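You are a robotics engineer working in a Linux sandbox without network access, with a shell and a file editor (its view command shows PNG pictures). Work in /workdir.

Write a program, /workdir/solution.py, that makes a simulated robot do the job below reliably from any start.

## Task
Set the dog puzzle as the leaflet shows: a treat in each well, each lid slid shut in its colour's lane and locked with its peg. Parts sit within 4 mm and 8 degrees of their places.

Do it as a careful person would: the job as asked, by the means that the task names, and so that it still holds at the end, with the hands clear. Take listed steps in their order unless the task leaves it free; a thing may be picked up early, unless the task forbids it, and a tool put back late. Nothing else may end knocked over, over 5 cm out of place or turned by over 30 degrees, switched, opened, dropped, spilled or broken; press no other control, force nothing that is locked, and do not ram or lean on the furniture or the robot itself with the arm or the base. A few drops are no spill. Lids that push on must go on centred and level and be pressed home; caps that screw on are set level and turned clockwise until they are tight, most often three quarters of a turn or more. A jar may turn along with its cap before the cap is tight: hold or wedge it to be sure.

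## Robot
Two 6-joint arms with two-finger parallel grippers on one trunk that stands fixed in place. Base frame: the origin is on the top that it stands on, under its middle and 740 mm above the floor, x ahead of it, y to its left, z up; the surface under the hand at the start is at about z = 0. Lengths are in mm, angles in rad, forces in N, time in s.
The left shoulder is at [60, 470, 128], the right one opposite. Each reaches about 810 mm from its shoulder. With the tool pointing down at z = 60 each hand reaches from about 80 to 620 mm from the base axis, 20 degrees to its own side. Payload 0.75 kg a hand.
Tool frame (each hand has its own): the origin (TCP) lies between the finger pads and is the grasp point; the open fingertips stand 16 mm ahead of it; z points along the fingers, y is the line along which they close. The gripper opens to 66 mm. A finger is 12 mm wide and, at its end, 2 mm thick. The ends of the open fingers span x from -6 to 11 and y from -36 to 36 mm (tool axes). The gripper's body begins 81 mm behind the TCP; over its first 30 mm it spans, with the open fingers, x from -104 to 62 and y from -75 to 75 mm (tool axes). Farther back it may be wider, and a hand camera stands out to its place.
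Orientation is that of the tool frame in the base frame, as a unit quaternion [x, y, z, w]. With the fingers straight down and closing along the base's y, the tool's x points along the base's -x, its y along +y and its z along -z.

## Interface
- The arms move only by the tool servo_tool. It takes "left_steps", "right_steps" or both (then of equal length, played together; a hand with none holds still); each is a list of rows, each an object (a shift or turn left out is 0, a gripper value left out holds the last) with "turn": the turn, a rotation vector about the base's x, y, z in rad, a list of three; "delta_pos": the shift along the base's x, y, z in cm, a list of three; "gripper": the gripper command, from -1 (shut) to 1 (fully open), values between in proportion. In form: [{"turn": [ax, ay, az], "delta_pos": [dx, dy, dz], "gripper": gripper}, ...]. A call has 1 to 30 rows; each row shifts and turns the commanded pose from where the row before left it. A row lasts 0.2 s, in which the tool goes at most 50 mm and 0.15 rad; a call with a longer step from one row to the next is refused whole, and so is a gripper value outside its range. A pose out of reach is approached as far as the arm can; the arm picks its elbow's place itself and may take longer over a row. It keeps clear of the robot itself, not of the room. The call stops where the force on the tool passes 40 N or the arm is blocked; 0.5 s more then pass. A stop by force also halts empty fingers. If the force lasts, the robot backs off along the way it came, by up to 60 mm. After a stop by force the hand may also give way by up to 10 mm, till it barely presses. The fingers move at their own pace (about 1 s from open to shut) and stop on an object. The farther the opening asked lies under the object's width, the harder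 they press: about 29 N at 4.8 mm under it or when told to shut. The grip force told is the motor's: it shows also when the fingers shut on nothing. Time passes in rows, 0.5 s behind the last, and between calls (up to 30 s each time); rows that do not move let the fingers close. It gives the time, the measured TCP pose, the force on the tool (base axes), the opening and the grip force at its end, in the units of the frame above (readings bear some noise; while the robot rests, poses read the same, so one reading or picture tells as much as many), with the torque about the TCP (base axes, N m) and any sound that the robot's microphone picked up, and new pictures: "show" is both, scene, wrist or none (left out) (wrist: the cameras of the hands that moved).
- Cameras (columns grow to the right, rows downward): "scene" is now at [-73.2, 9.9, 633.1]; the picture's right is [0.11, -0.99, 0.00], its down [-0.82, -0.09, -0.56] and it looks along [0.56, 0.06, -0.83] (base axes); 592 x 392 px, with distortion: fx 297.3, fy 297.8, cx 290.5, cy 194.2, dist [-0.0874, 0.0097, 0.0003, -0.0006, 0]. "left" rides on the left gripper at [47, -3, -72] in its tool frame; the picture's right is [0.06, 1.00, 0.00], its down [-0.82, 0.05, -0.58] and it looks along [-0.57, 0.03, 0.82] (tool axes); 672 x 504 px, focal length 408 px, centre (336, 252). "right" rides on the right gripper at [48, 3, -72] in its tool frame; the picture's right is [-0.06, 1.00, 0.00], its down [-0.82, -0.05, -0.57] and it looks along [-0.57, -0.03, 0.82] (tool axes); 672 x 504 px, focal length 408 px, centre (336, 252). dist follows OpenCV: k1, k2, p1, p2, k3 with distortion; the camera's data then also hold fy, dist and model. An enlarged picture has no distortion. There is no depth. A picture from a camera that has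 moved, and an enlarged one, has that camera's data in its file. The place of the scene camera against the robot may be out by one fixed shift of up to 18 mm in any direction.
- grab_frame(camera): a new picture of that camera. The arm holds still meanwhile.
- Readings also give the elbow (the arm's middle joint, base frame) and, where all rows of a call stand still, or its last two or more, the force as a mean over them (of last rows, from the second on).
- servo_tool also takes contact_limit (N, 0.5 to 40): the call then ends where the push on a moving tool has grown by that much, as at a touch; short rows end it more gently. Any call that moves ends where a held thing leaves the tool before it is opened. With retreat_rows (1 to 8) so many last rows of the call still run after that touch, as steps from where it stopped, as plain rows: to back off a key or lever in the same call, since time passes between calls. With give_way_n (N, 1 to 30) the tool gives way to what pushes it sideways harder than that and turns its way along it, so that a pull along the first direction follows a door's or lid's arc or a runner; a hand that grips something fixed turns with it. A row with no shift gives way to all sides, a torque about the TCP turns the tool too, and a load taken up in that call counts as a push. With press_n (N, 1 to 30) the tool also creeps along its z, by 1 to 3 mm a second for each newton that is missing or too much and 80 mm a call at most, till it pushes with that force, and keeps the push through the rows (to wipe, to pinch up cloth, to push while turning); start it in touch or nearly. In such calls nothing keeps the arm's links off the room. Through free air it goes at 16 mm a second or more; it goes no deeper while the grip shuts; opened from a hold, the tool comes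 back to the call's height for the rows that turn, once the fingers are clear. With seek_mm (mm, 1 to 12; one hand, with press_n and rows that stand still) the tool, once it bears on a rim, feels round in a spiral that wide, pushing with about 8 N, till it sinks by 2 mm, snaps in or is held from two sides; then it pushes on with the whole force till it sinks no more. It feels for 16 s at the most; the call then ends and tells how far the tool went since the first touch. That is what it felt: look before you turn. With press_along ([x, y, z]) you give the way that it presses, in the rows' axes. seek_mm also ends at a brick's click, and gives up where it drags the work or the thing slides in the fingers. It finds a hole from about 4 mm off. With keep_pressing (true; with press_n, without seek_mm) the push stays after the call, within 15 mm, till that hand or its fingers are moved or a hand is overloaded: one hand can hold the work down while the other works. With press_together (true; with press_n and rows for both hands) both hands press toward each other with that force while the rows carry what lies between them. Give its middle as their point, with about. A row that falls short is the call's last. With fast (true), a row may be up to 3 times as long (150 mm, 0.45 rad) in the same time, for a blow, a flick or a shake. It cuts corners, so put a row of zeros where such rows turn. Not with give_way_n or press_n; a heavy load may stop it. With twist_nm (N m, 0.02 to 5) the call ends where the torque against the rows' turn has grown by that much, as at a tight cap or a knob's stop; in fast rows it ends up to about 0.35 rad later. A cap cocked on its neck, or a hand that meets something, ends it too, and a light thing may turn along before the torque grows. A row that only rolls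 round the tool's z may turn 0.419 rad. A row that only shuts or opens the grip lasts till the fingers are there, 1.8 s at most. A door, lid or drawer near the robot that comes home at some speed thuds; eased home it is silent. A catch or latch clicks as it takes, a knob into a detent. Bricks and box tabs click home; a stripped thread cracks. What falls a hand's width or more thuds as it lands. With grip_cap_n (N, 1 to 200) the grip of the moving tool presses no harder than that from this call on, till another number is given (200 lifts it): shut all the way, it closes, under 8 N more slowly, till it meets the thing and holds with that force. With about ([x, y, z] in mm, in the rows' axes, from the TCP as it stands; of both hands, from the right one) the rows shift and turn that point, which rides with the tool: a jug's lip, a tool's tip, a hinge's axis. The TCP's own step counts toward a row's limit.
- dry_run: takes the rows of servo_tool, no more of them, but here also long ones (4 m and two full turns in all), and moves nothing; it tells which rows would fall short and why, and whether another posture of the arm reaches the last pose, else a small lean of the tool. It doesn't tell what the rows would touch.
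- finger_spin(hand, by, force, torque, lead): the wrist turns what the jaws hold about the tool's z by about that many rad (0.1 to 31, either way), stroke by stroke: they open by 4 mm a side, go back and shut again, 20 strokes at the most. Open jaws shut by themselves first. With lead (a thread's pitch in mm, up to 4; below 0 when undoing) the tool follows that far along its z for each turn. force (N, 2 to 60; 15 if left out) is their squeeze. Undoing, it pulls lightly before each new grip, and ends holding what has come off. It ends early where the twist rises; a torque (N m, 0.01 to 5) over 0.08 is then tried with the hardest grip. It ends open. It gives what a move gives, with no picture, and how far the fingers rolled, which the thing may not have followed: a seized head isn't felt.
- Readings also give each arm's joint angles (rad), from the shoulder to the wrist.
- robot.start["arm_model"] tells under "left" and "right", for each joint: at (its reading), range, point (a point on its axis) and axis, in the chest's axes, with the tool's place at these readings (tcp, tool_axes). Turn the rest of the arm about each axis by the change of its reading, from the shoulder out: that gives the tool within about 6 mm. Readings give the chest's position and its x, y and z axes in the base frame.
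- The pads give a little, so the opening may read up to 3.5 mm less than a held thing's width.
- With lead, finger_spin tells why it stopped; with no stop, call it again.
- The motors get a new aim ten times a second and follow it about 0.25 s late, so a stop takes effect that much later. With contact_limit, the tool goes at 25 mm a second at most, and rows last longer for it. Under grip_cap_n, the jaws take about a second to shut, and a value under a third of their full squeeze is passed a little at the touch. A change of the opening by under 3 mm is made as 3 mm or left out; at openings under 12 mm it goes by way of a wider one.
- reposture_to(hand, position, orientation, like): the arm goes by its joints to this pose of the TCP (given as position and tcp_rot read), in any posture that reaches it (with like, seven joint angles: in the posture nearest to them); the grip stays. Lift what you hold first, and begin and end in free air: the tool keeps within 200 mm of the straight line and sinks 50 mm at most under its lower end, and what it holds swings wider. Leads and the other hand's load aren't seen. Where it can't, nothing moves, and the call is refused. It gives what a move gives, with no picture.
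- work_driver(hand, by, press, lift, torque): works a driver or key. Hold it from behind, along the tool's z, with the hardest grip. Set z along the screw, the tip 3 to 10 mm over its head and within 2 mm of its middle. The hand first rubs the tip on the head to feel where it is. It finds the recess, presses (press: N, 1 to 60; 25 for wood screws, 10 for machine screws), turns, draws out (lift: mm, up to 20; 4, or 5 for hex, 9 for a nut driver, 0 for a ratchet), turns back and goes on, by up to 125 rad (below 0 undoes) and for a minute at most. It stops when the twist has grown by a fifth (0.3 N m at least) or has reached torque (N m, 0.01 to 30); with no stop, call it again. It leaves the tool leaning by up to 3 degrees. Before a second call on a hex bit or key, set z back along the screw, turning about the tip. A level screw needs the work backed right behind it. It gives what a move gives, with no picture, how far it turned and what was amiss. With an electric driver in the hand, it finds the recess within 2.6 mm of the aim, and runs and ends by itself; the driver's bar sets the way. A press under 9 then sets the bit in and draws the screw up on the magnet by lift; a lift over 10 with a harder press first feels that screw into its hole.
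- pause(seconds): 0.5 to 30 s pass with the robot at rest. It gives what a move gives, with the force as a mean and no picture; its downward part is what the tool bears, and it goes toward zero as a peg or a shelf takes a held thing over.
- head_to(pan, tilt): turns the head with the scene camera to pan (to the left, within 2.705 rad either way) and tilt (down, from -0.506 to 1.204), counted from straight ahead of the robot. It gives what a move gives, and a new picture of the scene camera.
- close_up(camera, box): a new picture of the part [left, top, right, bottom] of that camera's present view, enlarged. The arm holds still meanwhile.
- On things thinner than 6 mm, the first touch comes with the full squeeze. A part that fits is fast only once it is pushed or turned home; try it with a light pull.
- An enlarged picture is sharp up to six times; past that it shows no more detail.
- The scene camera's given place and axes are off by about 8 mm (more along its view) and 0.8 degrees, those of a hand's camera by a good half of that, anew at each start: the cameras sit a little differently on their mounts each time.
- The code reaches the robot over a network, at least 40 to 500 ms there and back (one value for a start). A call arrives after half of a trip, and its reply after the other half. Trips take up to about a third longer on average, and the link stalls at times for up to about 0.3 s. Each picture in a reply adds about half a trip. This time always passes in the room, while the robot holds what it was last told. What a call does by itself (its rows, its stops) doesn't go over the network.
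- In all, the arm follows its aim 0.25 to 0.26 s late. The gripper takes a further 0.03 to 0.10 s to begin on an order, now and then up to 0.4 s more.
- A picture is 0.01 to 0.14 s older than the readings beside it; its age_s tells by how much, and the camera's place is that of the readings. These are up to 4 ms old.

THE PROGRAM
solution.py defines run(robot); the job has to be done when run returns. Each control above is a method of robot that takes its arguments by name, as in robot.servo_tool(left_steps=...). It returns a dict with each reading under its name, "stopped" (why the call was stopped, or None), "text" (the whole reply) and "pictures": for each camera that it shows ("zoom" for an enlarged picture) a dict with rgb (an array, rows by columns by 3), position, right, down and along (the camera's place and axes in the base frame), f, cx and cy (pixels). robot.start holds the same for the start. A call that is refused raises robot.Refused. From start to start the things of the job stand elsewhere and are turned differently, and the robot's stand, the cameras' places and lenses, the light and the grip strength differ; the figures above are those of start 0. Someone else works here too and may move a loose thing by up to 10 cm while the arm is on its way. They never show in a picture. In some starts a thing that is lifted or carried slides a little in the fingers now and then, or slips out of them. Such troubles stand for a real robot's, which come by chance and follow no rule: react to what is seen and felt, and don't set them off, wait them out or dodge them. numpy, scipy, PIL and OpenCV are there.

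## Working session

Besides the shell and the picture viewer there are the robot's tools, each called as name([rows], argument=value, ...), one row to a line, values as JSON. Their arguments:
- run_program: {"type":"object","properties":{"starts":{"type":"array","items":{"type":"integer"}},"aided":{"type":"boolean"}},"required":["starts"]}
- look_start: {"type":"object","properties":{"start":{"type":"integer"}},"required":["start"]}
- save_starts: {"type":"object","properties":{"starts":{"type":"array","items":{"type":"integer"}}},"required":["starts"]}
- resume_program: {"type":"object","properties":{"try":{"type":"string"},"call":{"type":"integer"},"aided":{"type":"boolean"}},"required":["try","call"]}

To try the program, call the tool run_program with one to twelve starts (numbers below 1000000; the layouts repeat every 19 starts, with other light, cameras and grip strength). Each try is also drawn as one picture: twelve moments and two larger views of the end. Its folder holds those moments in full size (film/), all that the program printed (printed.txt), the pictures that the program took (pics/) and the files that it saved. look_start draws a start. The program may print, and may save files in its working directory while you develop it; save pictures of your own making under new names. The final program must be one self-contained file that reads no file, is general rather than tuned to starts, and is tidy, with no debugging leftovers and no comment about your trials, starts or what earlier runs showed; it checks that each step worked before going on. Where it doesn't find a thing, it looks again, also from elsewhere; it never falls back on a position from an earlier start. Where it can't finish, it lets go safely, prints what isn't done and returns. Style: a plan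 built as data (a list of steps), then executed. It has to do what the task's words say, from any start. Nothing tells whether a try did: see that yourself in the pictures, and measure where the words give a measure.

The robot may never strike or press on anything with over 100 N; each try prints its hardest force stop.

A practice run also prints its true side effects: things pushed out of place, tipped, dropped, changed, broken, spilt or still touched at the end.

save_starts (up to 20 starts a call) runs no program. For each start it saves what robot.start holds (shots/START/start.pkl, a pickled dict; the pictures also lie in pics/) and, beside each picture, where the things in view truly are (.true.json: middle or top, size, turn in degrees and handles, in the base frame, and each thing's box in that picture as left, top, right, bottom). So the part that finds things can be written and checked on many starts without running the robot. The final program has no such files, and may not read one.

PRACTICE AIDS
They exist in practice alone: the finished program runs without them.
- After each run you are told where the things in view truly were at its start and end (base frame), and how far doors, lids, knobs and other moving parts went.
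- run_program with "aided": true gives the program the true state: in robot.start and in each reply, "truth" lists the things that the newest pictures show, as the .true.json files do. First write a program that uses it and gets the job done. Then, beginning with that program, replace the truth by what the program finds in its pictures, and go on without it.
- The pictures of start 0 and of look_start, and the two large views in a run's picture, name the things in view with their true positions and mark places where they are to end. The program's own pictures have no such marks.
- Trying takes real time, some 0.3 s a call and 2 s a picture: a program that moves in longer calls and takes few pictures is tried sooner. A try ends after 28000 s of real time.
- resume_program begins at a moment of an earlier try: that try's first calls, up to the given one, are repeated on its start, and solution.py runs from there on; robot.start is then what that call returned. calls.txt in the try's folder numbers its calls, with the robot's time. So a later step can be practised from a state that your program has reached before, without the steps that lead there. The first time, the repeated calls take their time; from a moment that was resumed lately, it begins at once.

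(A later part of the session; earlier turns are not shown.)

```bash
cd /workdir; cat src/70_job.py
```

```text
# ---------------------------------------------------------------- the job

GRIP_FORCE = {"treat": 5.0, "lid": 200.0, "peg": 200.0}
TRIES = 14
DIRECT_COST = 6.0           # above this, standing a part aside and taking it anew is considered


@dataclass(eq=False)
class Step:
    """One line of the plan: a part is to end at a place in a lane, given in the board's frame."""
    text: str
    action: str
    shape: Shape
    lane: int
    y: float
    z: float
    release_z: float = DECK_Z       # where the fingers let it go
    aim_z: float = DECK_Z + 4.5     # where it is brought exactly over its place
    aim: float = 0.8                # and how exactly
    leeway_x: float = 3.0           # how far off it may end across the lane
    leeway_y: tuple = (-3.5, 3.5)   # and along it
    leeway_z: float = 4.0
    leeway_tilt: float = 6 * DEG

    @property
    def place(self):
        return shift(LANE_X[self.lane], self.y, self.z)

    def met_by(self, shape, seat):
        if shape is not self.shape or seat is None:
            return False
        x, y, z = seat[:3, 3] - self.place[:3, 3]
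        spin = wrap(heading(seat) * shape.symmetry) / shape.symmetry
        return (abs(x) < self.leeway_x and self.leeway_y[0] < y < self.leeway_y[1] and -8 < z < self.leeway_z
                and tilt(seat) < self.leeway_tilt and abs(spin) < 7.6 * DEG)


def make_plan():
    """The leaflet's order: all treats, then all lids, then all pegs."""
    plan = [Step(f"put a treat into the {name} lane's well", "set_part", TREAT, lane, WELL_Y, FLOOR_Z,
                 release_z=DECK_Z - 7, aim_z=DECK_Z - 7, aim=1.0, leeway_x=8.0, leeway_y=(-8.0, 8.0),
                 leeway_z=10.0, leeway_tilt=25 * DEG)
            for lane, name in COLOUR_NAMES.items()]
    for lane, name in COLOUR_NAMES.items():
        plan += [Step(f"lay the {name} lid into its lane", "set_part", LIDS[lane], lane, LID_LAID_Y, DECK_Z,
                      aim_z=RAIL_Z + 4, leeway_x=2.3, leeway_y=(-25.0, 75.0)),
                 Step(f"slide the {name} lid shut", "slide_lid", LIDS[lane], lane, LID_SHUT_Y, DECK_Z)]
    return plan + [Step(f"lock the {name} lid with its peg", "set_part", PEGS[lane], lane, HOLE_Y, FLOOR_Z,
                        release_z=FLOOR_Z + 1) for lane, name in COLOUR_NAMES.items()]


def nearest_equal(shape, pose):
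    """Of the motions that leave a part looking the same, the one nearest to a pose."""
    spins = turn(2, np.linspace(0, 2 * np.pi, 720 if shape.symmetry == YAWS else shape.symmetry, endpoint=False))
    spins = np.concatenate([end @ spins for end in shape.ends])
    return spins[np.einsum("nij,ij->n", spins[:, :3, :3], pose[:3, :3]).argmax()]


class Job(World):
    """Carries out the steps of a plan."""

    def __init__(self, robot, plan):
        super().__init__(robot)
        self.plan = plan
        self.setbacks = (Setback, robot.Refused, ValueError, cv2.error)     # the last two from a fit that breaks down

    def prepare(self):
        for failed in range(5):
            try:
                for arm in self.arms:
                    self.calibrate_camera(arm)
                self.calibrate_arms(first_view=failed)
                return self.find_parts(tumbled=False)
            except self.setbacks as setback:
                print(f"Starting the measurements again: {setback}.")
                for arm in self.arms:
                    arm.errors = np.zeros(18)
                self.head_error = np.eye(4)
        raise Setback("the arms could not be measured against the board")

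    def done(self, step):
        return any(step.met_by(part.shape, part.seat) for part in self.parts)

    def ready(self, step):
        """Whether a step is open and the steps before it in its lane are done."""
        earlier = self.plan[:self.plan.index(step)]
        return not self.done(step) and all(self.done(other) for other in earlier if other.lane == step.lane)

    def settle(self, part):
        """Counts a part that was just seen as set if it is where a step wants it; tells whether it is."""
        seat = inverse(self.board) @ self.pose_of(part)
        if part.shape.kind == "lid":
            flat = shift(LANE_X[part.shape.colour], seat[1, 3], DECK_Z)
            leeway = 8.0 if seat[1, 3] > 12 else 4.5        # short of the lips, it may lie on top of the rails
            under_lips = 0 < seat[1, 3] < WALL_Y and norm((seat - flat)[:3, 3]) < leeway and tilt(seat) < 20 * DEG
            seat, part.askew = (flat, False) if under_lips else (seat, part.askew)
        if not part.askew and any(step.met_by(part.shape, seat) for step in self.plan):
            part.pose, part.seat = None, seat
        return part.seat is not None

    def execute(self):
        """Always takes the first step that is ready, and ends with a look at all that was set."""
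        tries, reviewed = dict.fromkeys(self.plan, 0), False
        while True:
            step = next((step for step in self.plan if self.ready(step) and tries[step] < TRIES), None)
            if step:
                tries[step] += 1
                self.attempt(step.text, getattr(self, step.action), step)
            elif reviewed:
                return
            reviewed = not step
            if not step or (tries[step] % 5 == 0 and not self.done(step)):
                self.review()

    def attempt(self, text, action, *arguments):
        try:
            action(*arguments)
        except self.setbacks as setback:
            print(f"While trying to {text}: {setback}.")
            for arm in self.arms:
                arm.mishaps.append(arm.goal)
            self.recover()

    def recover(self):
        """Lifts the hands clear and looks over the table afresh; notes a lost load and lets go of a caught one."""
        for failed in range(3):
            try:
                if load := self.load():
                    load.arm.grip(0)
                    if load.arm.opening < load.shape.width - 7:
                        load.arm, load.place = None, load.arm.pose[:3, 3]
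                    elif failed and self.pose_in_hand(load)[2, 3] < LIP_Z:
                        self.let_go(load, self.pose_in_hand(load))
                for arm in self.arms:
                    below = transform(arm.pose, PAD)[2] - (45 if load and load.arm is arm else 5)
                    arm.rise(CLEAR_Z - below)
                self.find_board()
                if not self.load():
                    self.find_parts(tumbled=True)
                return
            except self.setbacks as setback:
                print(f"While looking again: {setback}.")

    def review(self):
        """Checks that the lids and pegs that were set are still in their places."""
        self.empty_hands()
        for part in sorted(self.parts, key=lambda part: (part.shape.kind, part.shape.colour)):
            if part.seat is not None and part.shape is not TREAT and not self.load():
                self.attempt(f"check the {part.shape}", self.check, part)

    def check(self, part):
        self.inspect(part)
        return self.settle(part)

    def empty_hands(self):
        for _ in range(3):
            if part := self.load():
                self.attempt(f"put the {part.shape} down", self.stand_aside, part)

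    # choosing

    def allowed(self, arm, tool, lift, margin):
        """Near its own body, the robot has the last word on what it can reach, with a margin toward that body."""
        toward = min(((body - tool[:3, 3]) * [1, 1, 0] for body in (np.zeros(3), arm.kinematics.shoulder)), key=norm)
        if norm(toward) > 230:
            return True
        self.park(but=arm)
        beyond = shift(*margin * (unit(toward) - 2.5 * Z)) @ tool
        return arm.reaches(self.route(arm, shift(z=lift) @ tool) + [arm.joints_for(beyond)])

    def release_pose(self, step):
        return self.board @ shift(LANE_X[step.lane], step.y, step.release_z)

    def care_cost(self, arm, tools):
        """Setting a part into the board takes an upright hand, a good view of the board and one of the part's side."""
        end_on = np.exp(-(np.arccos(-(tools[..., :3, :3] @ unit(PAD - arm.eye[:3, 3]))[..., 2]) / (17 * DEG)) ** 2)
        return 6 * lean_of(tools) ** 2 + 1.5 * end_on + blindness(arm, shift(z=15) @ tools, self.board)

    def seat_costs(self, step, solids):
        """By arm, the cost of setting a step's part with each hold."""
        shape, pose = step.shape, self.release_pose(step)
        tools = pose @ holds(GRIP_HEIGHT[shape.kind])
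        costs = {arm: hold_costs(arm, shape, pose, solids, 6) + self.care_cost(arm, tools) for arm in self.arms}
        return {arm: by_heading(costs[arm])[::YAWS // shape.symmetry].min(0) for arm in self.arms}

    def stages(self, part, step, giver):
        """Bare places that suit both the giving arm and the one that is to set the part."""
        solids = self.solids(but=part)
        seats = self.seat_costs(step, solids)
        taker = min(self.arms, key=lambda arm: seats[arm].min())
        spots = grid(np.arange(100, 521, 30), np.arange(-420, 421, 30), [0.0])
        gaps = np.min([(spots @ faces[:, :3].T - faces[:, 3])[:, :16:2].max(1) for faces in solids], 0)
        if self.dish is not None:
            gaps = np.minimum(gaps, norm(spots[:, :2] - self.dish) - 95)
        costs = sum((norm(spots[:, :2] - arm.kinematics.shoulder[:2]) - 400) ** 2 / 100 for arm in (giver, taker))
        costs += 0.3 * norm(spots - self.release_pose(step)[:3, 3]) - 4 * np.minimum(gaps, 75)
        room = norm(part.shape.corners[:, :2]).max() + 12
        chosen = []
        for spot in spots[gaps > room][np.argsort(costs[gaps > room])]:
            if len(chosen) < 10 and all(norm(spot - other) > 45 for other in chosen):
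                chosen.append(spot)
        stages = []
        for spot in chosen:
            tables = {arm: by_heading(hold_costs(arm, part.shape, shift(*spot), solids, 14)) for arm in self.arms}
            onward = np.min([tables[arm] + seats[arm] + grip_costs(part.shape) for arm in self.arms], (0, 2, 3))
            stages.append(Stage(shift(*spot), tables, onward + 2))
        return stages

    def plan_pick(self, part, step):
        """The best way to take a loose part to its seat or to a place where it can be taken anew."""
        solids, shape, upright = self.solids(but=part), part.shape, tilt(part.pose) < 45 * DEG
        options, picks, leeway = holds(GRIP_HEIGHT[shape.kind]), [], 2.0 * min(part.troubles, 2)
        for arm in self.arms:
            for end in shape.ends[:1 if upright else 2]:
                costs = hold_costs(arm, shape, part.pose @ end, solids, 14, leeway)
                costs += (grip_costs(shape) if upright else 0) + 0.8 * (norm(arm.lack(arm.home)) < 45)
                picks.append((costs, arm, end))

        def grasps(onward):
            totals = [(costs + onward[arm], arm, end) for costs, arm, end in picks]
            best = [Grasp(costs.flat[index], arm, end, options.reshape(-1, 4, 4)[index])
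                    for costs, arm, end in totals for index in np.argsort(costs, axis=None)[:40]]
            return sorted((grasp for grasp in best if np.isfinite(grasp.cost)), key=lambda grasp: grasp.cost)

        onward = self.seat_costs(step, solids)
        if not any(grasp.cost < DIRECT_COST + 1 for grasp in grasps(onward)):
            for stage in self.stages(part, step, min(picks, key=lambda pick: pick[0].min())[1]):
                onward = {arm: np.minimum(onward[arm], (stage.holds[arm] + stage.onward[:, None, None]).min(0))
                          for arm in self.arms}
        for grasp in grasps(onward):
            if self.allowed(grasp.arm, part.pose @ grasp.end @ grasp.hold, lift_over(part.pose), 6 - leeway * 1.5):
                part.pose = part.pose @ grasp.end
                return grasp.arm, grasp.hold
        part.troubles, part.askew = part.troubles + 1, False
        raise Setback(f"no hand can take the {shape} where it lies")

    def choose_part(self, step):
        """The part for a step; of the treats, the handiest loose one."""
        parts = [part for part in self.parts if part.shape is step.shape and part.seat is None]
        if not parts:
            raise Setback(f"no {step.shape} is left")
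        part = min(parts, key=lambda part: 300 * part.troubles + (
            2000 * part.searches if part.pose is None else norm(part.pose[:3, 3] - self.board[:3, 3])))
        if part.pose is None:
            self.search(part)
        return part

    # handling

    def set_part(self, step):
        part = self.load()
        if part and part.shape is not step.shape:
            return self.stand_aside(part)
        if not part:
            part = self.choose_part(step)
            if self.floor(transform(part.pose, part.shape.middle)) > 0 and self.check(part):
                return
            self.pick(part, step)
        goals = self.release_pose(step) @ turn(2, np.arange(step.shape.symmetry) * 2 * np.pi / step.shape.symmetry)
        costs = self.costs_as_held(part, goals) + self.care_cost(part.arm, goals @ part.hold)
        if costs.min() < DIRECT_COST or costs.min() < self.best_stage(part, step)[0]:
            self.insert(part, step, inverse(self.board) @ goals[costs.argmin()])
        else:
            self.stand_aside(part)

    def costs_as_held(self, part, goals):
        arm, solids = part.arm, self.solids(but=part)
        return work_cost(arm, goals @ part.hold, lift_over(goals[0]), arm.opening + 7, solids, 2.0)

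    def best_stage(self, part, step):
        """The cost and pose of the best place to stand the held part on its way to a step's seat."""
        options = [(np.inf, None)]
        for stage in self.stages(part, step, part.arm):
            poses = stage.pose @ turn(2, np.arange(YAWS) * 2 * np.pi / YAWS)
            options += zip(self.costs_as_held(part, poses) + np.minimum(stage.onward, 99), poses)
        return min(options, key=first)

    def watch_loose(self, arm, part, within):
        """Refits a part that is about to be taken; one that turns out to be set must not be pulled out."""
        self.watch_part(arm, part, within)
        if self.settle(part):
            raise Setback(f"the {part.shape} is in the board already")

    def pick(self, part, step):
        arm, hold = self.plan_pick(part, step)
        for _ in range(4):
            hover, middle = shift(z=lift_over(part.pose)) @ part.pose @ hold, transform(part.pose, part.shape.middle)
            ahead = transform(inverse(hover @ arm.eye), middle)
            looker = self.aim_at(middle, 200) if ahead[1] < -0.5 * ahead[2] else None
            if not looker:
                self.travel(arm, hover, WIDE_OPEN)
            self.watch_loose(looker or arm, part, 45 if part.shape is TREAT else 130)
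            hoverer, (arm, hold) = arm, self.plan_pick(part, step)
            change = difference(shift(z=lift_over(part.pose)) @ part.pose @ hold, hover)
            if looker or (arm is hoverer and norm(change[:3]) < 25 * DEG and norm(change[3:]) < 30):
                break
        width, grasp = grip_width(part.shape, hold), part.pose @ hold
        above = transform(part.pose, part.shape.corners)[:, 2].max() + 14 - transform(grasp, PAD)[2]
        self.travel(arm, shift(z=lift_over(part.pose)) @ grasp, WIDE_OPEN)
        arm.glide(shift(z=above) @ grasp, within=(3.0, 5.0), opening=width + 14)
        before = part.pose
        self.watch_loose(arm, part, 25)
        part.pose = part.pose @ nearest_equal(part.shape, inverse(part.pose) @ before)
        change = difference(part.pose @ shift(*part.shape.middle), before @ shift(*part.shape.middle))
        if norm(change[:3]) > 25 * DEG or norm(change[3:]) > 16:
            raise Setback(f"the {part.shape} lies differently now")
        grasp = part.pose @ hold
        arm.glide(shift(z=above - 4) @ grasp, within=(2.0, 6.0))
        arm.glide(grasp, stride=10.0, within=(1.0, 2.0))
        if arm.lack(grasp)[2] < -4.5:
            raise Setback(f"the fingers do not get down round the {part.shape}")
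        arm.grip(0, GRIP_FORCE[part.shape.kind])
        if not part.shape.width - 6 < arm.opening < width + 3:
            arm.grip(width + 14)
            raise Setback(f"the fingers did not close on the {part.shape}")
        hold = inverse(part.pose) @ arm.pose
        part.hold = hold @ shift(y=transform(inverse(hold), GRIP_HEIGHT[part.shape.kind] * Z)[1])
        lift, part.arm, part.pose, part.askew = lift_over(part.pose), arm, None, False
        arm.rise(lift)
        self.watch_load(part, arm.look())

    def let_go(self, part, pose):
        arm = part.arm
        part.arm, part.pose = None, pose
        arm.grip(arm.opening + 7)
        arm.rise(25)
        arm.rise(25, WIDE_OPEN)

    def insert(self, part, step, seat):
        """Lowers the held part into the board, looking at both on the way, and lets it go there."""
        arm, high = part.arm, step.release_z + lift_over(seat)

        def tool_at(height):
            return self.board @ shift(z=height - step.release_z) @ seat @ part.hold

        def lower(height, **options):
            fingertips = transform(part.hold, finger_section(0, 1, 0))[:, 2].min()
            return arm.glide(tool_at(max(height, DECK_Z + 0.5 - fingertips)), inverse(part.hold)[:3, 3], **options)

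        def watch():
            view = arm.look()
            self.watch_load(part, view)
            self.watch_board(arm, view, seat[:3, 3])
            if np.isinf(self.costs_as_held(part, self.board @ seat[None])[0]):
                raise Setback(f"the {part.shape} cannot be set the way it is held now")

        self.travel(arm, tool_at(high))
        watch()
        lower(high - 5, within=(6.0, 12.0))
        entered = max(step.aim_z - 14.5, step.release_z)
        for _ in range(3):
            lower(LIP_Z + 6, within=(1.5, 3.0))
            watch()
            lower(step.aim_z, stride=8.0, within=(step.aim, 2.0))
            if lower(entered, stride=4.0, within=(np.inf, 1.5)) < 4.5:
                break
            arm.rise(LIP_Z + 16 - self.pose_in_hand(part)[2, 3])
        else:
            raise Setback(f"the {part.shape} does not go in")
        if entered > step.release_z:
            left = (self.pose_in_hand(part) - self.board @ seat)[2, 3]
            arm.glide(shift(z=-left) @ arm.pose, stride=8.0, within=(np.inf, 1.5))
        rest = self.board @ shift(z=step.z - step.release_z) @ seat
        self.let_go(part, rest)
        if not self.locate(arm, part, rest, 30):
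            part.pose = rest
            arm.mishaps.append(arm.goal)
            self.inspect(part)
        if not self.settle(part):
            raise Setback(f"the {part.shape} does not sit right")

    def stand_aside(self, part):
        """Stands the held part on the table, where a hand can take it in a way that suits its seat."""
        steps = [step for step in self.plan if step.shape is part.shape]
        arm, (cost, pose) = part.arm, self.best_stage(part, min(steps, key=self.done))
        if np.isinf(cost):
            pose = self.pose_in_hand(part)
            self.lay_down(part, shift(z=-transform(pose, part.shape.corners)[:, 2].min()) @ pose)
            raise Setback(f"there is no room to stand the {part.shape} up")
        self.travel(arm, shift(z=lift_over(pose)) @ pose @ part.hold)
        self.watch_load(part, arm.look())
        arm.glide(shift(z=10) @ pose @ part.hold, inverse(part.hold)[:3, 3], within=(4.0, 4.0))
        self.lay_down(part, pose)

    def lay_down(self, part, pose):
        """Lowers the held part until it rests, at a pose on the table or before, and leaves it there."""
        arm = part.arm
        arm.glide(shift(z=-2) @ pose @ part.hold, inverse(part.hold)[:3, 3], stride=6.0, within=(np.inf, 2.0))
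        self.let_go(part, pose)
        arm.rise(CLEAR_Z + 5 - transform(arm.pose, PAD)[2])

    def slide_lid(self, step):
        """Pushes the lid home by its knob, between open fingers, so that it stays flat in its lane."""
        self.empty_hands()
        lid = next(part for part in self.parts if part.shape is step.shape)
        opening, options = 2 * KNOB_RADIUS + 14, []
        cages = holds(22.0)[np.abs(holds(22.0)[..., 1, 1]) > 0.85]
        pushes = cages @ shift(y=np.sign(cages[:, 1, 1]) * 7)

        def in_lane(y):
            return self.board @ shift(LANE_X[step.lane], y, DECK_Z)

        for arm in self.arms:
            costs = sum(work_cost(arm, in_lane(y) @ pushes, 30, opening, self.solids(but=lid))
                        for y in (lid.seat[1, 3] - 7, LID_SHUT_Y + 3))
            turning = np.abs(arm.joints_for(in_lane(step.y) @ cages) - arm.joints_for(arm.pose)).max(-1)
            costs += 0.5 * turning + 8 * (1 - np.abs(cages[:, 1, 1]))
            costs += 2 * blindness(arm, shift(z=40) @ in_lane(step.y) @ cages, self.board)
            options.append((costs.min(), arm, costs.argmin()))
        cost, arm, index = min(options, key=first)
        if np.isinf(cost) or self.load():
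            raise Setback("no hand can get behind its knob")
        self.travel(arm, shift(z=35) @ in_lane(lid.seat[1, 3]) @ cages[index], WIDE_OPEN)
        self.watch_part(arm, lid, 30)
        if not self.settle(lid):
            lid.askew = True
            raise Setback("it does not lie in its lane")
        if self.done(step):
            return
        start = in_lane(lid.seat[1, 3]) @ cages[index]
        arm.glide(shift(z=20) @ start, within=(3.0, 5.0), opening=opening)
        if arm.glide(start, stride=10.0, within=(2.0, 2.5)) > 6:
            raise Setback("the fingers do not get down round its knob")
        along = self.board[:3, 1]
        arm.glide(in_lane(LID_SHUT_Y - 8) @ pushes[index], way=along, stride=12.0, within=(2.0, 3.0))
        arm.glide(in_lane(LID_SHUT_Y + 1.5) @ pushes[index], way=along, stride=4.0, within=(np.inf, 2.0))
        pushed = inverse(self.board) @ arm.pose @ inverse(pushes[index])
        lid.seat = shift(LANE_X[step.lane], pushed[1, 3], DECK_Z)
        arm.grip(opening + 8)
        arm.rise(25)
        arm.rise(20, WIDE_OPEN)
        self.watch_part(arm, lid, 100)
        lid.askew = True
        if not self.settle(lid):
            raise Setback("it does not go under the lips")

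    def finish(self):
        """Leaves the hands empty and clear."""
        self.empty_hands()
        self.park()


def run(robot):
    job = Job(robot, make_plan())
    for phase in ((job.prepare, job.execute), (job.finish,)):
        try:
            for action in phase:
                action()
        except job.setbacks as setback:
            print(f"Giving up: {setback}.")
    left = [step.text for step in job.plan if not job.done(step)]
    print("Not done: " + "; ".join(left) + "." if left else "The puzzle is set.")
```

```bash
cd /workdir; cat src/40_arm.py; cat dev/hook.py; cat dev/build.sh
```

```text
# ---------------------------------------------------------------- the arms

WIDE_OPEN = 66.0
PAD = np.array([2.5, 0.0, 12.0])            # where the fingers take hold, in the tool's frame
BACKLASH = np.array([0, 0.011, 0.009, 0, 0, 0])     # how far friction lets a joint trail its command


class Setback(Exception):
    """A step went wrong; it may be tried again after a fresh look."""


def finger_section(opening, side, back):
    """The corners of a finger, some way back from its tip: inner ones first."""
    inner, outer = opening / 2 + 0.097 * back, opening / 2 + 1.65 + 0.44 * back
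    low, high = -1.65 - 0.35 * back, 8.4 + 0.2 * back
    return np.array([[x, side * y, 16.05 - back] for y in (inner, outer) for x in (low, high)])


def finger_pieces(opening):
    return [np.vstack([finger_section(opening, side, back) for back in (0, 72)]) for side in (1, -1)]


def fit_fingers(view, eye, opening):
    """Fits the fingers' silhouette, which tells how the camera sits on the hand."""
    points, tangents = [], []
    for side in (1, -1):
        tip, stem = finger_section(opening, side, 0), finger_section(opening, side, 30)
        path = np.array([stem[3], tip[3], tip[1], tip[0], stem[0]])[::side]
        for start, end in zip(path, path[1:]):
            count = int(min(20, norm(end - start) + 1))
            points.append(np.linspace(start, end, count + 2)[1:-1])
            tangents.append(np.tile(unit(end - start), (count, 1)))
    outline = np.vstack(points), np.vstack(tangents), np.full(sum(map(len, points)), DARK)

    def rate(steps, inner, outer):
        return np.isin(classify(inner), (DARK, OTHER)) & (classify(outer) != DARK) & (steps.sum(2) > 0)

    prior = Prior(inverse(eye), spread(0.4 * DEG, 6.0, eye))
    fits = [fit_edges(view, lambda *_: outline, lambda _: rate, pose, prior, (24, 16, 11, 7, 4, 3, 2))
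            for pose in shift(*grid([-10, 0, 10], [-14, -7, 0, 7, 14], [-10, 0, 10]).T) @ prior.pose]
    return max(fits, key=lambda fit: fit.score)


def small_pose(vector):
    """The pose given by three turns in degrees and three shifts."""
    return from_vector(np.r_[vector[:3] * DEG, vector[3:]])


class Arm:
    """One arm with its gripper and camera. Poses are true ones unless they are called read."""

    def __init__(self, robot, side):
        self.robot, self.side, self.reply = robot, side, robot.start
        self.kinematics = Kinematics(robot.start["arm_model"][side], robot.start["chest position"])
        self.grey = grey_of(robot.start["pictures"][side])
        self.eye = inverse(self.read) @ View(robot.start["pictures"][side], self.grey).read
        self.errors = np.zeros(18)          # of the joints' zeros, the arm's stand and its hand
        self.slack = np.zeros(6)
        self.drag = np.zeros(3)             # the force that the joints' friction feigns in the present glide
        self.mishaps = []                   # poses at which something went wrong
        self.home = shift(*self.kinematics.shoulder * [1, 0.96, 0] + [270, 0, 260]) @ tool_down(0)
        self.goal = self.home               # of its last travel

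    @property
    def read(self):
        pose = shift(*self.reply[f"{self.side}_position"])
        pose[:3, :3] = Rotation.from_quat(self.reply[f"{self.side}_tcp_rot"]).as_matrix()
        return pose

    @property
    def opening(self):
        return self.reply[f"{self.side}_gripper_width"]

    @property
    def force(self):
        return np.array(self.reply[f"{self.side}_contact_force"])

    @property
    def pose(self):
        return self.true_pose(self.kinematics.joints(self.read), self.errors)

    @property
    def camera(self):
        return self.pose @ self.eye

    def true_pose(self, joints, errors):
        return small_pose(errors[6:12]) @ self.kinematics.tool(joints + errors[:6] * DEG) @ small_pose(errors[12:])

    def joints_for(self, pose):
        """The joint readings that put the tool at a true pose."""
        ideal = inverse(small_pose(self.errors[6:12])) @ pose @ inverse(small_pose(self.errors[12:]))
        return self.kinematics.joints(ideal) - self.errors[:6] * DEG

    def look(self):
        view = View(self.robot.grab_frame(camera=self.side)["pictures"][self.side], self.grey)
        view.hide(finger_pieces(self.opening), inverse(self.eye), 4)
        return view

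    def find_fingers(self):
        """Measures the camera's colour cast and its place on the hand; tells whether that worked."""
        picture = self.robot.grab_frame(camera=self.side)["pictures"][self.side]
        self.grey = grey_of(picture)
        fit = fit_fingers(View(picture, self.grey), self.eye, self.opening)
        if fit.share > 0.6:
            self.eye = inverse(fit.pose)
        return fit.share > 0.6

    def rows(self, path):
        """The rows that lead the hand along a path of read poses."""
        steps = [difference(after, before) for before, after in zip([self.read, *path], path)]
        counts = [int(max(norm(step[:3]) / 0.145, norm(step[3:]) / 45)) + 1 for step in steps]
        return [{"turn": (step[:3] / count).tolist(), "delta_pos": (step[3:] / count / 10).tolist()}
                for step, count in zip(steps, counts) for _ in range(count)]

    def play(self, path, opening=None, **options):
        rows = self.rows(path)
        if opening is not None:
            rows[0]["gripper"] = float(np.clip(2 * opening / WIDE_OPEN - 1, -1, 1))
        for start in range(0, len(rows), 30):
            self.reply = self.robot.servo_tool(**{f"{self.side}_steps": rows[start:start + 30]}, **options)
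            if self.reply["stopped"] or "out of reach" in self.reply["text"]:
                self.slack = np.zeros(6)
                raise Setback(f"the {self.side} arm stopped: {self.reply['stopped'] or 'out of reach'}")

    def reaches(self, stations):
        """Asks the robot itself whether it can go through these joint angles."""
        path = self.route(stations, 0.3)
        rows = [{"turn": step[:3].tolist(), "delta_pos": (step[3:] / 10).tolist()}
                for step in map(difference, path, [self.read, *path])]
        try:
            return "would fall short" not in self.robot.dry_run(**{f"{self.side}_steps": rows[:30]})["text"]
        except self.robot.Refused:
            return False

    def route(self, stations, pace=0.06):
        """Read poses that lead through these joint angles, easing in and out and never sagging."""
        path, start = [], self.kinematics.joints(self.read)
        for end in stations:
            count = int(1.3 * (np.abs(end - start) * [1, 1, 0.7, 0.6, 0.6, 0.45]).max() / pace) + 2
            even = np.arange(count + 1) / count
            done = even - 0.6 * np.sin(2 * np.pi * even) / (2 * np.pi)
            poses = self.kinematics.tool(start + done[:, None] * (end - start))
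            poses[:, 2, 3] = np.maximum(poses[:, 2, 3], np.interp(done, [0, 1], poses[[0, -1], 2, 3]))
            path, start = path + list(poses[1:]), end
        return path

    def follow(self, stations, goal, opening=None):
        path, self.goal = self.route(stations), goal
        joints = self.kinematics.joints(np.array([self.read, *path]))
        self.play(path, opening)
        self.drag = np.zeros(3)
        self.slack = BACKLASH * np.clip((joints[-1] - joints[-min(5, len(joints))]) / 0.02, -1, 1)

    def grip(self, opening, force=None):
        self.play([self.read], opening, **({"grip_cap_n": force} if force else {}))

    def nudge(self, goal, tip, pace, opening=None):
        """Shifts the command by what the tip, a point of the tool, lacks of its goal.

        The big joints stick, so small sideways errors are taken out by leaning the wrist.
        """
        wrist = -self.kinematics.hand * Z
        aside = (transform(goal, wrist) - transform(self.pose, wrist)) * [1, 1, 0]
        if norm(aside) < 7.5:
            lever, aside = goal[:3, :3] @ (tip - wrist), unit(aside) * min(norm(aside), 4.0)
            lean = from_vector(np.r_[np.cross(lever, aside) / (lever @ lever), 0, 0, 0])
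            goal = about(transform(goal, tip), lean) @ goal
        joints, now = self.joints_for(goal), self.kinematics.joints(self.read)
        if norm(transform(goal, wrist) - transform(self.pose, wrist)) > 6.0:
            slack = np.where(np.abs(joints - now) > 0.006, BACKLASH * np.sign(joints - now), self.slack)
            joints, self.slack = joints + slack - self.slack, slack
        step = difference(self.kinematics.tool(joints), self.read)
        count = int(max(norm(step[3:]) / pace, norm(step[:3]) / 0.05)) + 1
        self.play([moved(self.read, step * (row + 1) / count) for row in range(count)], opening)

    def lack(self, goal, tip=PAD):
        return transform(goal, tip) - transform(self.pose, tip)

    def glide(self, goal, tip=PAD, way=-Z, stride=25.0, within=(1.0, 2.5), opening=None):
        """Goes along a line to the goal in strides, keeping the tip on that line.

        within holds the errors allowed across and along the line; with no limit across, it never turns back.
        It ends early where something bars the way, and takes the push off again. Gives what is left of the way.
        """
        barred, spare, arrived, onward = 0.0, 6, False, np.isinf(within[0])
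        for _ in range(40):
            lack = self.lack(goal, tip)
            ahead = lack @ way
            arrived = (ahead if onward else abs(ahead)) < within[1] + 1.5 * arrived
            spare -= arrived
            aligned = (norm(difference(goal, self.pose)[:3]) < 1.6 * DEG
                       and norm((lack - ahead * way) * [1, 1, 0.3]) < within[0])
            if arrived and opening is None and (onward or aligned or spare < 0):
                break
            advance = 0.0 if arrived else np.clip(ahead, -stride, min(stride, max(0.65 * ahead, 8.0)))
            self.nudge(shift(*(advance - ahead) * way) @ goal, tip, max(2.0, stride / 4), opening)
            opening = None
            gained, push, drag = ahead - self.lack(goal, tip) @ way, -self.force @ way, self.drag @ way
            pressed = 1 < drag < push - 5 and gained < 0.8 * advance
            barred = barred + advance - gained if advance > 0 and (pressed or gained < 0.4 * advance) else 0.0
            if barred > 13.0 or (barred and pressed):
                self.play([shift(*-barred * way) @ self.read])
                return ahead - gained
            if advance > 0 and not barred:
                self.drag = way * max(drag, push, 3.0)
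        return self.lack(goal, tip) @ way

    def rise(self, height, opening=None):
        """Goes straight up by about that much."""
        if height > 3:
            self.nudge(shift(z=height) @ self.pose, PAD, 10.0, opening)


@dataclass
class Sighting:
    """The board as a hand's camera saw it at some joint readings."""
    arm: Arm
    joints: np.ndarray
    fit: Fit

    def misfit(self, errors, board):
        """How far a guess of the arm's errors and the board's pose is off, in standard deviations."""
        camera = self.arm.true_pose(self.joints, errors) @ self.arm.eye
        covariance = (np.linalg.inv(self.fit.information + 1e-6 * np.eye(6))
                      + spread(0.12 * DEG, 0.4, inverse(self.fit.pose)))
        return np.linalg.solve(np.linalg.cholesky(covariance), to_vector(inverse(camera @ self.fit.pose) @ board))


def calibrate(arms, sightings, board):
    """The arms' errors and the level board that explain the sightings best, and the misfit that is left."""
    expected = np.r_[1.2, 1.2, 1.2, 4, 4, 4, 0.15, 0.15, 0.3, 1, 1, 0.7, 0.3, 0.3, 0.3, 0.5, 0.5, 0.5]
    expected = np.r_[np.tile(expected, len(arms)), 15, 15, 1.5]

    def unpack(values):
        return dict(zip(arms, values[:-3].reshape(-1, 18))), board @ shift(*values[-3:-1]) @ turn(2, values[-1] * DEG)

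    def misfits(values):
        errors, pose = unpack(values)
        return np.concatenate([each.misfit(errors[each.arm], pose) for each in sightings] + [values / expected])

    start = np.r_[np.concatenate([arm.errors for arm in arms]), 0, 0, 0]
    result = least_squares(misfits, start, x_scale=expected, ftol=1e-4)
    return *unpack(result.x), 2 * result.cost




# ================= dev hook =================
import pickle as _pk, traceback as _tb, os as _os
CASES = []
LOG, DBG, _S = [], [], {'t': 0, 'truth': {}, 'fits': [], 'n': 0, 'ov': {}}
def dbg(*a): DBG.append('%4d %4.0f ' % (_S['n'], _S['t']) + ' '.join(str(x) for x in a))
def _f(v, d=1): return '(' + ' '.join('%.*f' % (d, x) for x in np.ravel(v)) + ')'
class _Logged:
    def __init__(s, r):
        s._r = r; s.Refused = r.Refused; s.start = r.start; s._log('start', {}, r.start)
    def _log(s, name, k, o):
        o = dict(o); _S['t'] = o.get('t', _S['t']); _S['n'] = len(LOG)
        if o.get('pictures') and 'truth' in o: _S['truth'] = o['truth']
        o['pictures'] = {c: dict(p, rgb=None) for c, p in o.get('pictures', {}).items()}
        LOG.append((name, k, o))
        if name == 'dry_run': dbg('dry', o['text'][:200].replace('\n', ' '))
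    def __getattr__(s, name):
        def call(**k):
            if _S['t'] > 3600: raise RuntimeError('dev time cap')
            o = getattr(s._r, name)(**k); s._log(name, k, o); return o
        return call
def _truth(shape, pose):
    key = 'board' if shape is None else 'dog treat' if shape is TREAT else COLOUR_NAMES[shape.colour] + ' sl' if shape.kind == 'lid' else {RED: 'round', BLUE: 'square', YELLOW: 'six', GREEN: 'oval'}[shape.colour]
    T = [shift(*t['centre'][:2], t['foot_top_z'][0]) @ turn(2, t['yaw'] * DEG) for t in _S['truth'] if key in t['name']]
    return min(T, key=lambda t: norm(t[:3, 3] - pose[:3, 3])) if T else None
def _err(shape, pose):
    if pose is None: return 'None'
    T = _truth(shape, pose); k = shape.symmetry if shape else 1
    return _f(pose[:3, 3]) + ' h%.1f t%.1f' % (heading(pose) / DEG, tilt(pose) / DEG) + ('' if T is None else ' err' + _f((pose - T)[:3, 3]) + '%.1f' % (wrap((heading(pose) - heading(T)) * k) / k / DEG))
def _draw(view, outline, fit, tag):
    im = _S['ov'].get(_S['n'])
    im = np.clip(view.image, 0, 255).astype(np.uint8)[..., ::-1].copy() if im is None else cv2.imdecode(im, 1)
    px = view.project(transform(fit.pose, outline(view, fit.pose)[0]))
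    for u, k in zip(px, view.shows(px)):
        if k: cv2.circle(im, tuple(np.rint(u).astype(int).tolist()), 1, (0, 255, 0) if outline == BOARD.outline else (255, 0, 255), -1)
    cv2.putText(im, '%d %s %d/%d' % (_S['n'], tag, fit.matched, fit.expected), (4, 16 if outline == BOARD.outline else 34), 0, 0.55, (255, 255, 255), 2)
    _S['ov'][_S['n']] = cv2.imencode('.jpg', im, [cv2.IMWRITE_JPEG_QUALITY, 88])[1]
def _wrap(owner, name, after=None, before=None):
    g = globals(); f = g.get(name) if owner is None else getattr(owner, name, None)
    if f is None: return
    def w(*a, **k):
        if before: before(*a, **k)
        r = None
        try:
            r = f(*a, **k); return r
        except Setback as e:
            if not getattr(e, 'seen', 0): e.seen = 1; dbg('SETBACK', name, e)
            raise
        finally:
            try:
                if after: after(r, *a, **k)
            except Exception as e: dbg('hookerr', name, repr(e))
    if owner is None: g[name] = w
    else: setattr(owner, name, w)
def _fs():
    F = _S['fits']; F = F if len(F) < 5 else [F[0], max(F, key=lambda f: f.share)]; s = ' '.join('%d/%d' % (f.matched, f.expected) for f in F); _S['fits'] = []; return s
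def _best(r, view, shape, poses, cov):
    _S['fits'].append(r)
    if 'last' not in _S or r.share > _S['last'][2].share: _S['last'] = (view, part_outline(shape), r, str(shape))
    CASES.append(dict(n=_S['n'], shape=str(shape), poses=np.array(poses), cov=cov, board=view.board, hidden=cv2.imencode('.png', view.hidden)[1], pose=r.pose, matched=r.matched, expected=r.expected))
def _part_done(tag):
    if 'last' in _S: _draw(*_S.pop('last'))
    return tag + ' ' + _fs()
_wrap(None, 'fit_part', _best)
_wrap(None, 'fit_board', lambda r, view, *a, **k: (dbg('fit_board', r.matched, r.expected), _draw(view, BOARD.outline, r, 'board') if r.share > .3 else 0))
_wrap(None, 'fit_fingers', lambda r, *a: dbg('fingers %.2f' % r.share))
_wrap(None, 'fit_edges', lambda r, view, outline, *a: _S.setdefault('bf', []).append(r) if outline == BOARD.outline else 0)
_wrap(None, 'calibrate', lambda r, arms, s, b: dbg('cal', len(s), 'chi %.1f' % r[2], _f(r[0][s[-1].arm][:6]), _err(None, r[1])))
def _wb(r, w, arm, view, *a, **k):
    F = _S['bf']; _draw(view, BOARD.outline, F[0], 'board'); dbg('  board', ' '.join('%d/%d' % (f.matched, f.expected) for f in F), _err(None, w.board))
_wrap(World, 'watch_board', _wb, lambda *a, **k: _S.update(bf=[]))
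_wrap(World, 'watch_load', lambda r, w, p, *a, **k: dbg(_part_done('  load'), 'pad', _f(transform(p.hold, PAD)), 'lean %.1f side %.1f' % (np.arctan2(p.hold[2, 0], -p.hold[2, 2]) / DEG, p.hold[2, 1] / DEG), _err(p.shape, p.arm.pose @ inverse(p.hold))))
def _ws(r, w, arm, p, *a, **k):
    s = _part_done('  part')
    if p.pose is None or w.floor(p.pose[:3, 3]) == 0: return dbg(s, _err(p.shape, p.pose))
    B, T, seat = _truth(None, w.board), _truth(p.shape, p.pose), inverse(w.board) @ p.pose
    dbg(s, 'seat', _f(seat[:3, 3]), 'h%.1f t%.1f' % (heading(seat) / DEG, tilt(seat) / DEG), '' if B is None or T is None else 'true' + _f((inverse(B) @ T)[:3, 3]))
_wrap(World, 'locate', _ws)
def _route(r, arm, goal, balls, solids):
    g = clearances(arm.true_pose(arm.kinematics.joints(np.array([arm.read, *arm.route(r)])), arm.errors), balls, solids).min(-1)
    if g.min() < min(g[0], g[-1], 12) - 3 or g.min() < -4: dbg('    ROUTE tight', arm.side, len(r), _f([g[0], g.min(), g[-1]]))
_wrap(None, 'find_route', _route)
_wrap(World, 'find_parts', lambda r, w, *a, **k: [dbg('  leaflet', None if w.leaflet is None else _f(w.leaflet[:2, 3], 0))] + [dbg('  found', p.shape, _err(p.shape, p.pose)) for p in w.parts if p.seat is None and not p.arm])
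_wrap(World, 'find_board', lambda r, w: dbg('  scene board', _err(None, w.board)))
_wrap(World, 'search', lambda r, w, p: dbg('  search', p.shape, _err(p.shape, p.pose)))
def _gl(r, arm, goal, tip=PAD, *a, **k):
    dbg('    glide', ' '.join(_f(x) for x in _S['tr']).replace('-0.0', '0.0'), 'z%.0f' % transform(goal, tip)[2], 'F' + _f(arm.reply[arm.side + '_contact_force'], 0)); _S['goal'] = None
_wrap(Arm, 'glide', _gl, lambda arm, goal, tip=PAD, *a, **k: _S.update(goal=(goal, tip), tr=[arm.lack(goal, tip)]))
_wrap(Arm, 'nudge', lambda r, arm, *a, **k: _S['tr'].append(np.r_[arm.lack(*_S['goal']), arm.force[2]]) if _S.get('goal') else 0)
_wrap(Arm, 'grip', lambda r, arm, o, *a: dbg('    grip %.1f -> %.1f' % (o, arm.opening), arm.reply[arm.side + '_gripper_force']))
_wrap(Job, 'plan_pick', lambda r, j, p, s: r and dbg('  plan', r[0].side, 'lean %.0f' % (np.arctan2(r[1][2, 0], -r[1][2, 2]) / DEG), 'span %.0f' % norm(r[0].kinematics.wrist(p.pose @ r[1]))))
for _n in ('set_part', 'slide_lid'): _wrap(Job, _n, None, lambda j, s: dbg('STEP', s.text))
for _n in ('stand_aside', 'recover', 'insert', 'review'): _wrap(Job, _n, None, lambda *a, _n=_n, **k: dbg(' ', _n))
_run = run
def run(robot):
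    try:
        _run(_Logged(robot))
    except Exception:
        print('CRASH', _tb.format_exc()); dbg('CRASH', _tb.format_exc())
    finally:
        open('dbg.txt', 'w').write('\n'.join(DBG) + '\n')
        _pk.dump(_S['ov'], open('ov.pkl', 'wb'))
        _pk.dump(CASES, open('cases.pkl', 'wb'))
        _pk.dump(LOG, open('log.pkl', 'wb'))
#!/bin/bash
# build.sh [final|fault]
cd /workdir
case "$1" in final) cat src/*.py;; fault) cat src/*.py dev/hook.py dev/fault.py;; *) cat src/*.py dev/hook.py;; esac > solution.py
python -c "import ast;ast.parse(open('/workdir/solution.py').read())" && wc -l solution.py
```

```bash
cd /workdir; ls -d runs/019_* runs/020_* runs/021_* | wc -l; f=runs/021_start119/dbg.txt; awk '/STEP put a treat/{c++} c==2' $f | cut -c1-260 | head -40
```

```text
30
  56  122 STEP put a treat into the red lane's well
  59  130 dry every row is in reach
  59  130   plan left lean -10 span 535
  62  137   part 121/122 120/122 (99.9 -88.0 0.6) h162.3 t0.0
  63  137 dry every row is in reach
  63  137   plan left lean -10 span 534
  67  144     glide (-1.8 1.0 -61.2) (-0.5 -2.3 -34.7 2.7) (-0.1 -0.8 -13.3 3.1) (1.0 0.2 -4.0 2.6) z31 F(0 0 3)
  68  144   part 149/160 152/160 (99.8 -88.2 -0.3) h1.9 t0.0
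  69  145     glide (0.9 0.0 -8.9) (0.7 0.5 -2.7 4.3) z26 F(1 -2 4)
  72  148     glide (0.7 0.5 -16.7) (0.7 -0.5 -5.8 3.5) (-1.1 -0.5 0.7 2.8) (0.1 -0.1 1.3 3.1) z12 F(1 -1 3)
  73  151     grip 0.0 -> 24.6 4.7
  75  153   load 94/101 99/102 pad (0.8 -1.4 9.4) lean -9.8 side 0.1 (98.6 -91.9 79.0) h162.4 t0.5
  75  153   insert
  77  157   load 91/101 94/101 pad (0.8 -1.4 9.3) lean -9.3 side 0.1 (288.5 94.9 95.1) h149.6 t2.5
  77  157   board 312/342 171/248 170/315 (245.4 -11.4 0.5) h-90.0 t0.1
  78  158     glide (5.2 6.2 -19.7) (-0.8 -1.6 -5.7 2.7) z75 F(1 -1 3)
  81  162     glide (-0.8 -1.6 -32.7) (-1.3 -1.7 -11.5 3.0) (-0.3 0.7 -3.7 3.4) (0.5 -0.3 -0.4 3.1) z48 F(-0 -2 3)
  82  162   load 96/101 96/101 pad (0.8 -1.3 9.4) lean -9.0 side 0.2 (293.1 101.4 48.8) h150.6 t1.7
  82  162   board 209/271 142/206 140/219 (245.6 -10.8 1.1) h-89.9 t0.1
  85  166     glide (0.4 0.5 -21.5) (-0.7 -1.4 -13.4 2.9) (-2.1 0.1 -6.0 3.1) (-0.7 -0.5 0.6 3.0) z27 F(2 -1 3)
  85  166     glide (-0.7 -0.5 0.6) z27 F(2 -1 3)
  86  167     grip 31.6 -> 31.7 0.1
  89  170   board 458/498 253/366 282/530 (245.5 -10.9 0.7) h-90.0 t0.0
  89  170   part 58/109 64/109 seat (-113.3 48.6 10.0) h0.5 t0.0 
```

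```bash
cd /workdir; cat src/20_models.py
```

```text
# ---------------------------------------------------------------- the things

OTHER, RED, BLUE, YELLOW, GREEN, BROWN, WOOD, DARK, GLARE = range(9)
COLOUR_NAMES = {RED: "red", BLUE: "blue", YELLOW: "yellow", GREEN: "green"}

# The board's frame lies under its middle: x runs across the lanes, y from the dots to the wells.
LANE_X = {RED: -112.5, BLUE: -37.5, YELLOW: 37.5, GREEN: 112.5}
LANE_SLIPS = shift(75.0 * np.array([0, -1, 1, -2, 2, -3, 3]))      # shifts of the board by whole lanes
BOARD_HALF = np.array([156.0, 92.0])
DECK_Z, RAIL_Z, LIP_Z = 30.2, 37.7, 42.0
LANE_HALF, GAP_HALF = 26.3, 20.1
DOT_Y, RAIL_Y, HOLE_Y, LIP_Y, WELL_Y, WALL_Y = -78.0, -74.0, -0.95, 21.9, 48.1, 80.0
DOT_RADIUS, WELL_RADIUS = 7.85, 18.95
FLOOR_Z = 10.0              # of the wells and the holes
LID_SHUT_Y, LID_LAID_Y = 50.0, -20.0


def ellipse(a, b, count=32):
    angles = np.arange(count) * 2 * np.pi / count
    return np.c_[a * np.cos(angles), b * np.sin(angles)]


def peg_section(colour, grow=0.0):
    """The outline of a peg as it stands in the board, grown by a margin."""
    if colour == RED:
        return ellipse(12.05 + grow, 12.05 + grow)
    if colour == GREEN:
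        return ellipse(15.5 + grow, 8.65 + grow)
    sides, across, start = (4, 11.0, np.pi / 4) if colour == BLUE else (6, 11.55, np.pi / 6)
    angles = start + np.arange(sides) * 2 * np.pi / sides
    return np.c_[np.cos(angles), np.sin(angles)] * (across + grow) / np.cos(np.pi / sides)


def plate_section(grow=0.0):
    x, y, cut = 25.0 + grow, 30.0 + grow, 3.9
    quarter = np.array([[x, y - cut], [x - cut, y]])
    return np.vstack([quarter * signs for signs in grid([1, -1], [1, -1])])


def prism(section, low, high, bevels):
    """The corners of an upright convex piece with bevelled lower and upper rims."""
    levels = [(low, -bevels[0]), (low + bevels[0], 0.0), (high - bevels[1], 0.0), (high, -bevels[1])]
    return np.vstack([np.pad(section(grow), ((0, 0), (0, 1)), constant_values=z) for z, grow in levels])


def disc(radius):
    return lambda grow: ellipse(radius + grow, radius + grow)


@dataclass(eq=False)
class Shape:
    """A part as a union of convex pieces; its frame lies in the middle of its underside."""
    kind: str
    colour: int
    pieces: list
    height: float
    symmetry: int           # equal positions per full turn
    tumbles: list           # the turns that lay it on another side
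    seats: np.ndarray       # where the board can hold it, in the board's frame

    @property
    def corners(self):
        return np.vstack(self.pieces)

    @property
    def middle(self):
        return np.array([0, 0, self.height / 2])

    @property
    def width(self):
        """Across its narrowest side, where the fingers take it."""
        return np.ptp(self.pieces[-1][:, :2], axis=0).min()

    @property
    def ends(self):
        """The motions that leave it looking the same, with either end up."""
        return [np.eye(4)] if self.kind == "lid" else [np.eye(4), about(self.middle, turn(0, np.pi))]

    def __str__(self):
        return f"{COLOUR_NAMES.get(self.colour, 'dog')} {self.kind}"

    def rests(self, tumbled):
        """Poses in which it can rest on a level top, with its middle over the origin."""
        turns = [turn(2, yaw) for yaw in np.arange(0, 360 / self.symmetry, 15) * DEG]
        if tumbled:
            turns += [turn(2, yaw) @ side for side in self.tumbles
                      for yaw in np.arange(0, 360 if self.kind == "lid" else 180, 15) * DEG]
        poses = [pose @ shift(*-self.middle) for pose in turns]
        return [shift(z=-transform(pose, self.corners)[:, 2].min()) @ pose for pose in poses]


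YAWS = 24                   # headings tried per full turn; a round part has that many equal positions
PLATE_HEIGHT, KNOB_RADIUS = 6.6, 10.8
ON_SIDE = [turn(1, 90 * DEG)]
TREAT = Shape("treat", BROWN, [prism(disc(12.8), 0, 16, (2.0, 1.8))], 16.0, YAWS, ON_SIDE,
              np.array([shift(x, WELL_Y, FLOOR_Z) @ shift(*aside)
                        for x in LANE_X.values() for aside in [(0, 0), *ellipse(3.0, 3.0, 6)]]))
LIDS = {colour: Shape("lid", colour, [prism(plate_section, 0, PLATE_HEIGHT, (0.8, 0.9)),
                                      prism(disc(KNOB_RADIUS), PLATE_HEIGHT, 31, (0.0, 2.0))], 31.0, 2,
                      [turn(1, 121 * DEG), turn(0, 129 * DEG), turn(1, 180 * DEG)],
                      shift(x, np.arange(LID_SHUT_Y, -45, -5), DECK_Z))
        for colour, x in LANE_X.items()}
PEGS = {colour: Shape("peg", colour, [prism(lambda grow, c=colour: peg_section(c, grow), 0, 52, (1.8, 1.8))],
                      52.0, symmetry, [turn(0, 90 * DEG)] if colour == GREEN else ON_SIDE,
                      shift(LANE_X[colour], HOLE_Y, np.arange(FLOOR_Z, DECK_Z, 5)))
        for colour, symmetry in {RED: YAWS, BLUE: 4, YELLOW: 6, GREEN: 2}.items()}

# The leaflet's frame lies under its middle: x runs along it, y to its back.
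LEAFLET = np.array([[x, y, z] for x in (-210, 210) for y, z in ((-92, 0), (55, 265), (96, 0))], float)

HOLE, RIM, RAIL, DOT = range(4)


class BoardModel:
    """Points along the board's edges, and the boxes that can hide them."""

    def __init__(self):
        self.samples, boxes = [], [[[-BOARD_HALF[0], WALL_Y, DECK_Z], [*BOARD_HALF, LIP_Z]]]
        for colour, x in LANE_X.items():
            self.ring(peg_section(colour, 0.42) + [x, HOLE_Y], DECK_Z, HOLE, 3.0)
            self.ring(ellipse(WELL_RADIUS, WELL_RADIUS) + [x, WELL_Y], DECK_Z, HOLE, 4.0)
            self.ring(ellipse(DOT_RADIUS, DOT_RADIUS, 16) + [x, DOT_Y], DECK_Z, DOT + colour - RED, 3.0)
            self.line([x - GAP_HALF, WALL_Y, LIP_Z], [x + GAP_HALF, WALL_Y, LIP_Z], RAIL)
        lanes, (right, back) = np.array(list(LANE_X.values())), BOARD_HALF
        for half, low, high, front, rear in ((LANE_HALF, DECK_Z, RAIL_Z, RAIL_Y, LIP_Y),
                                             (GAP_HALF, RAIL_Z, LIP_Z, LIP_Y, WALL_Y)):
            for a, b in zip(np.r_[-right, lanes + half], np.r_[lanes - half, right]):
                self.line([a, rear, high], [a, front, high], RIM if a == -right else RAIL)
                self.line([a, front, high], [b, front, high], RAIL)
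                self.line([b, front, high], [b, rear, high], RIM if b == right else RAIL)
                boxes.append([[a, front, low], [b, WALL_Y, high]])
        self.line([right, back, LIP_Z], [-right, back, LIP_Z], RIM)
        self.line([6 - right, -back - 0.2, DECK_Z], [right - 6, -back - 0.2, DECK_Z], RIM)
        self.points, self.tangents, self.kinds = (np.concatenate(column) for column in zip(*self.samples))
        self.boxes = np.array(boxes)

    def line(self, start, end, kind, spacing=6.0):
        run = np.subtract(end, start)
        count = max(1, round(norm(run) / spacing))
        self.samples.append((start + (np.arange(count)[:, None] + 0.5) / count * run,
                             np.tile(unit(run), (count, 1)), np.full(count, kind)))

    def ring(self, outline, z, kind, spacing):
        for start, end in zip(outline, np.roll(outline, -1, 0)):
            self.line(np.r_[start, z], np.r_[end, z], kind, spacing)

    def hides(self, points, pose):
        """Which points of the board's frame it hides from a camera in whose frame it lies at pose."""
        rays = inverse(pose)[:3, 3] - points
        rays[np.abs(rays) < 1e-6] = 1e-6
        enter = (self.boxes[None, :, 0] + 0.05 - points[:, None]) / rays[:, None]
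        leave = (self.boxes[None, :, 1] - 0.05 - points[:, None]) / rays[:, None]
        boxed = np.maximum(enter, leave).min(2) > np.maximum(np.minimum(enter, leave).max(2), 0)
        exits = (points + rays * (DECK_Z - points[:, 2:]) / rays[:, 2:])[:, :2]
        through_well = norm(exits[:, None] - grid(list(LANE_X.values()), [WELL_Y])).min(1) < WELL_RADIUS
        return boxed.any(1) | ((points[:, 2] < DECK_Z - 1.5) & (np.abs(exits) < BOARD_HALF).all(1) & ~through_well)

    def outline(self, view, pose):
        """The edge points that a camera sees when the board lies at pose in its frame."""
        seen = ~self.hides(self.points, pose)
        return self.points[seen], self.tangents[seen], self.kinds[seen]


BOARD = BoardModel()
BOARD_CORNERS = grid(*zip([*-BOARD_HALF, 0], [*BOARD_HALF, LIP_Z]))
```

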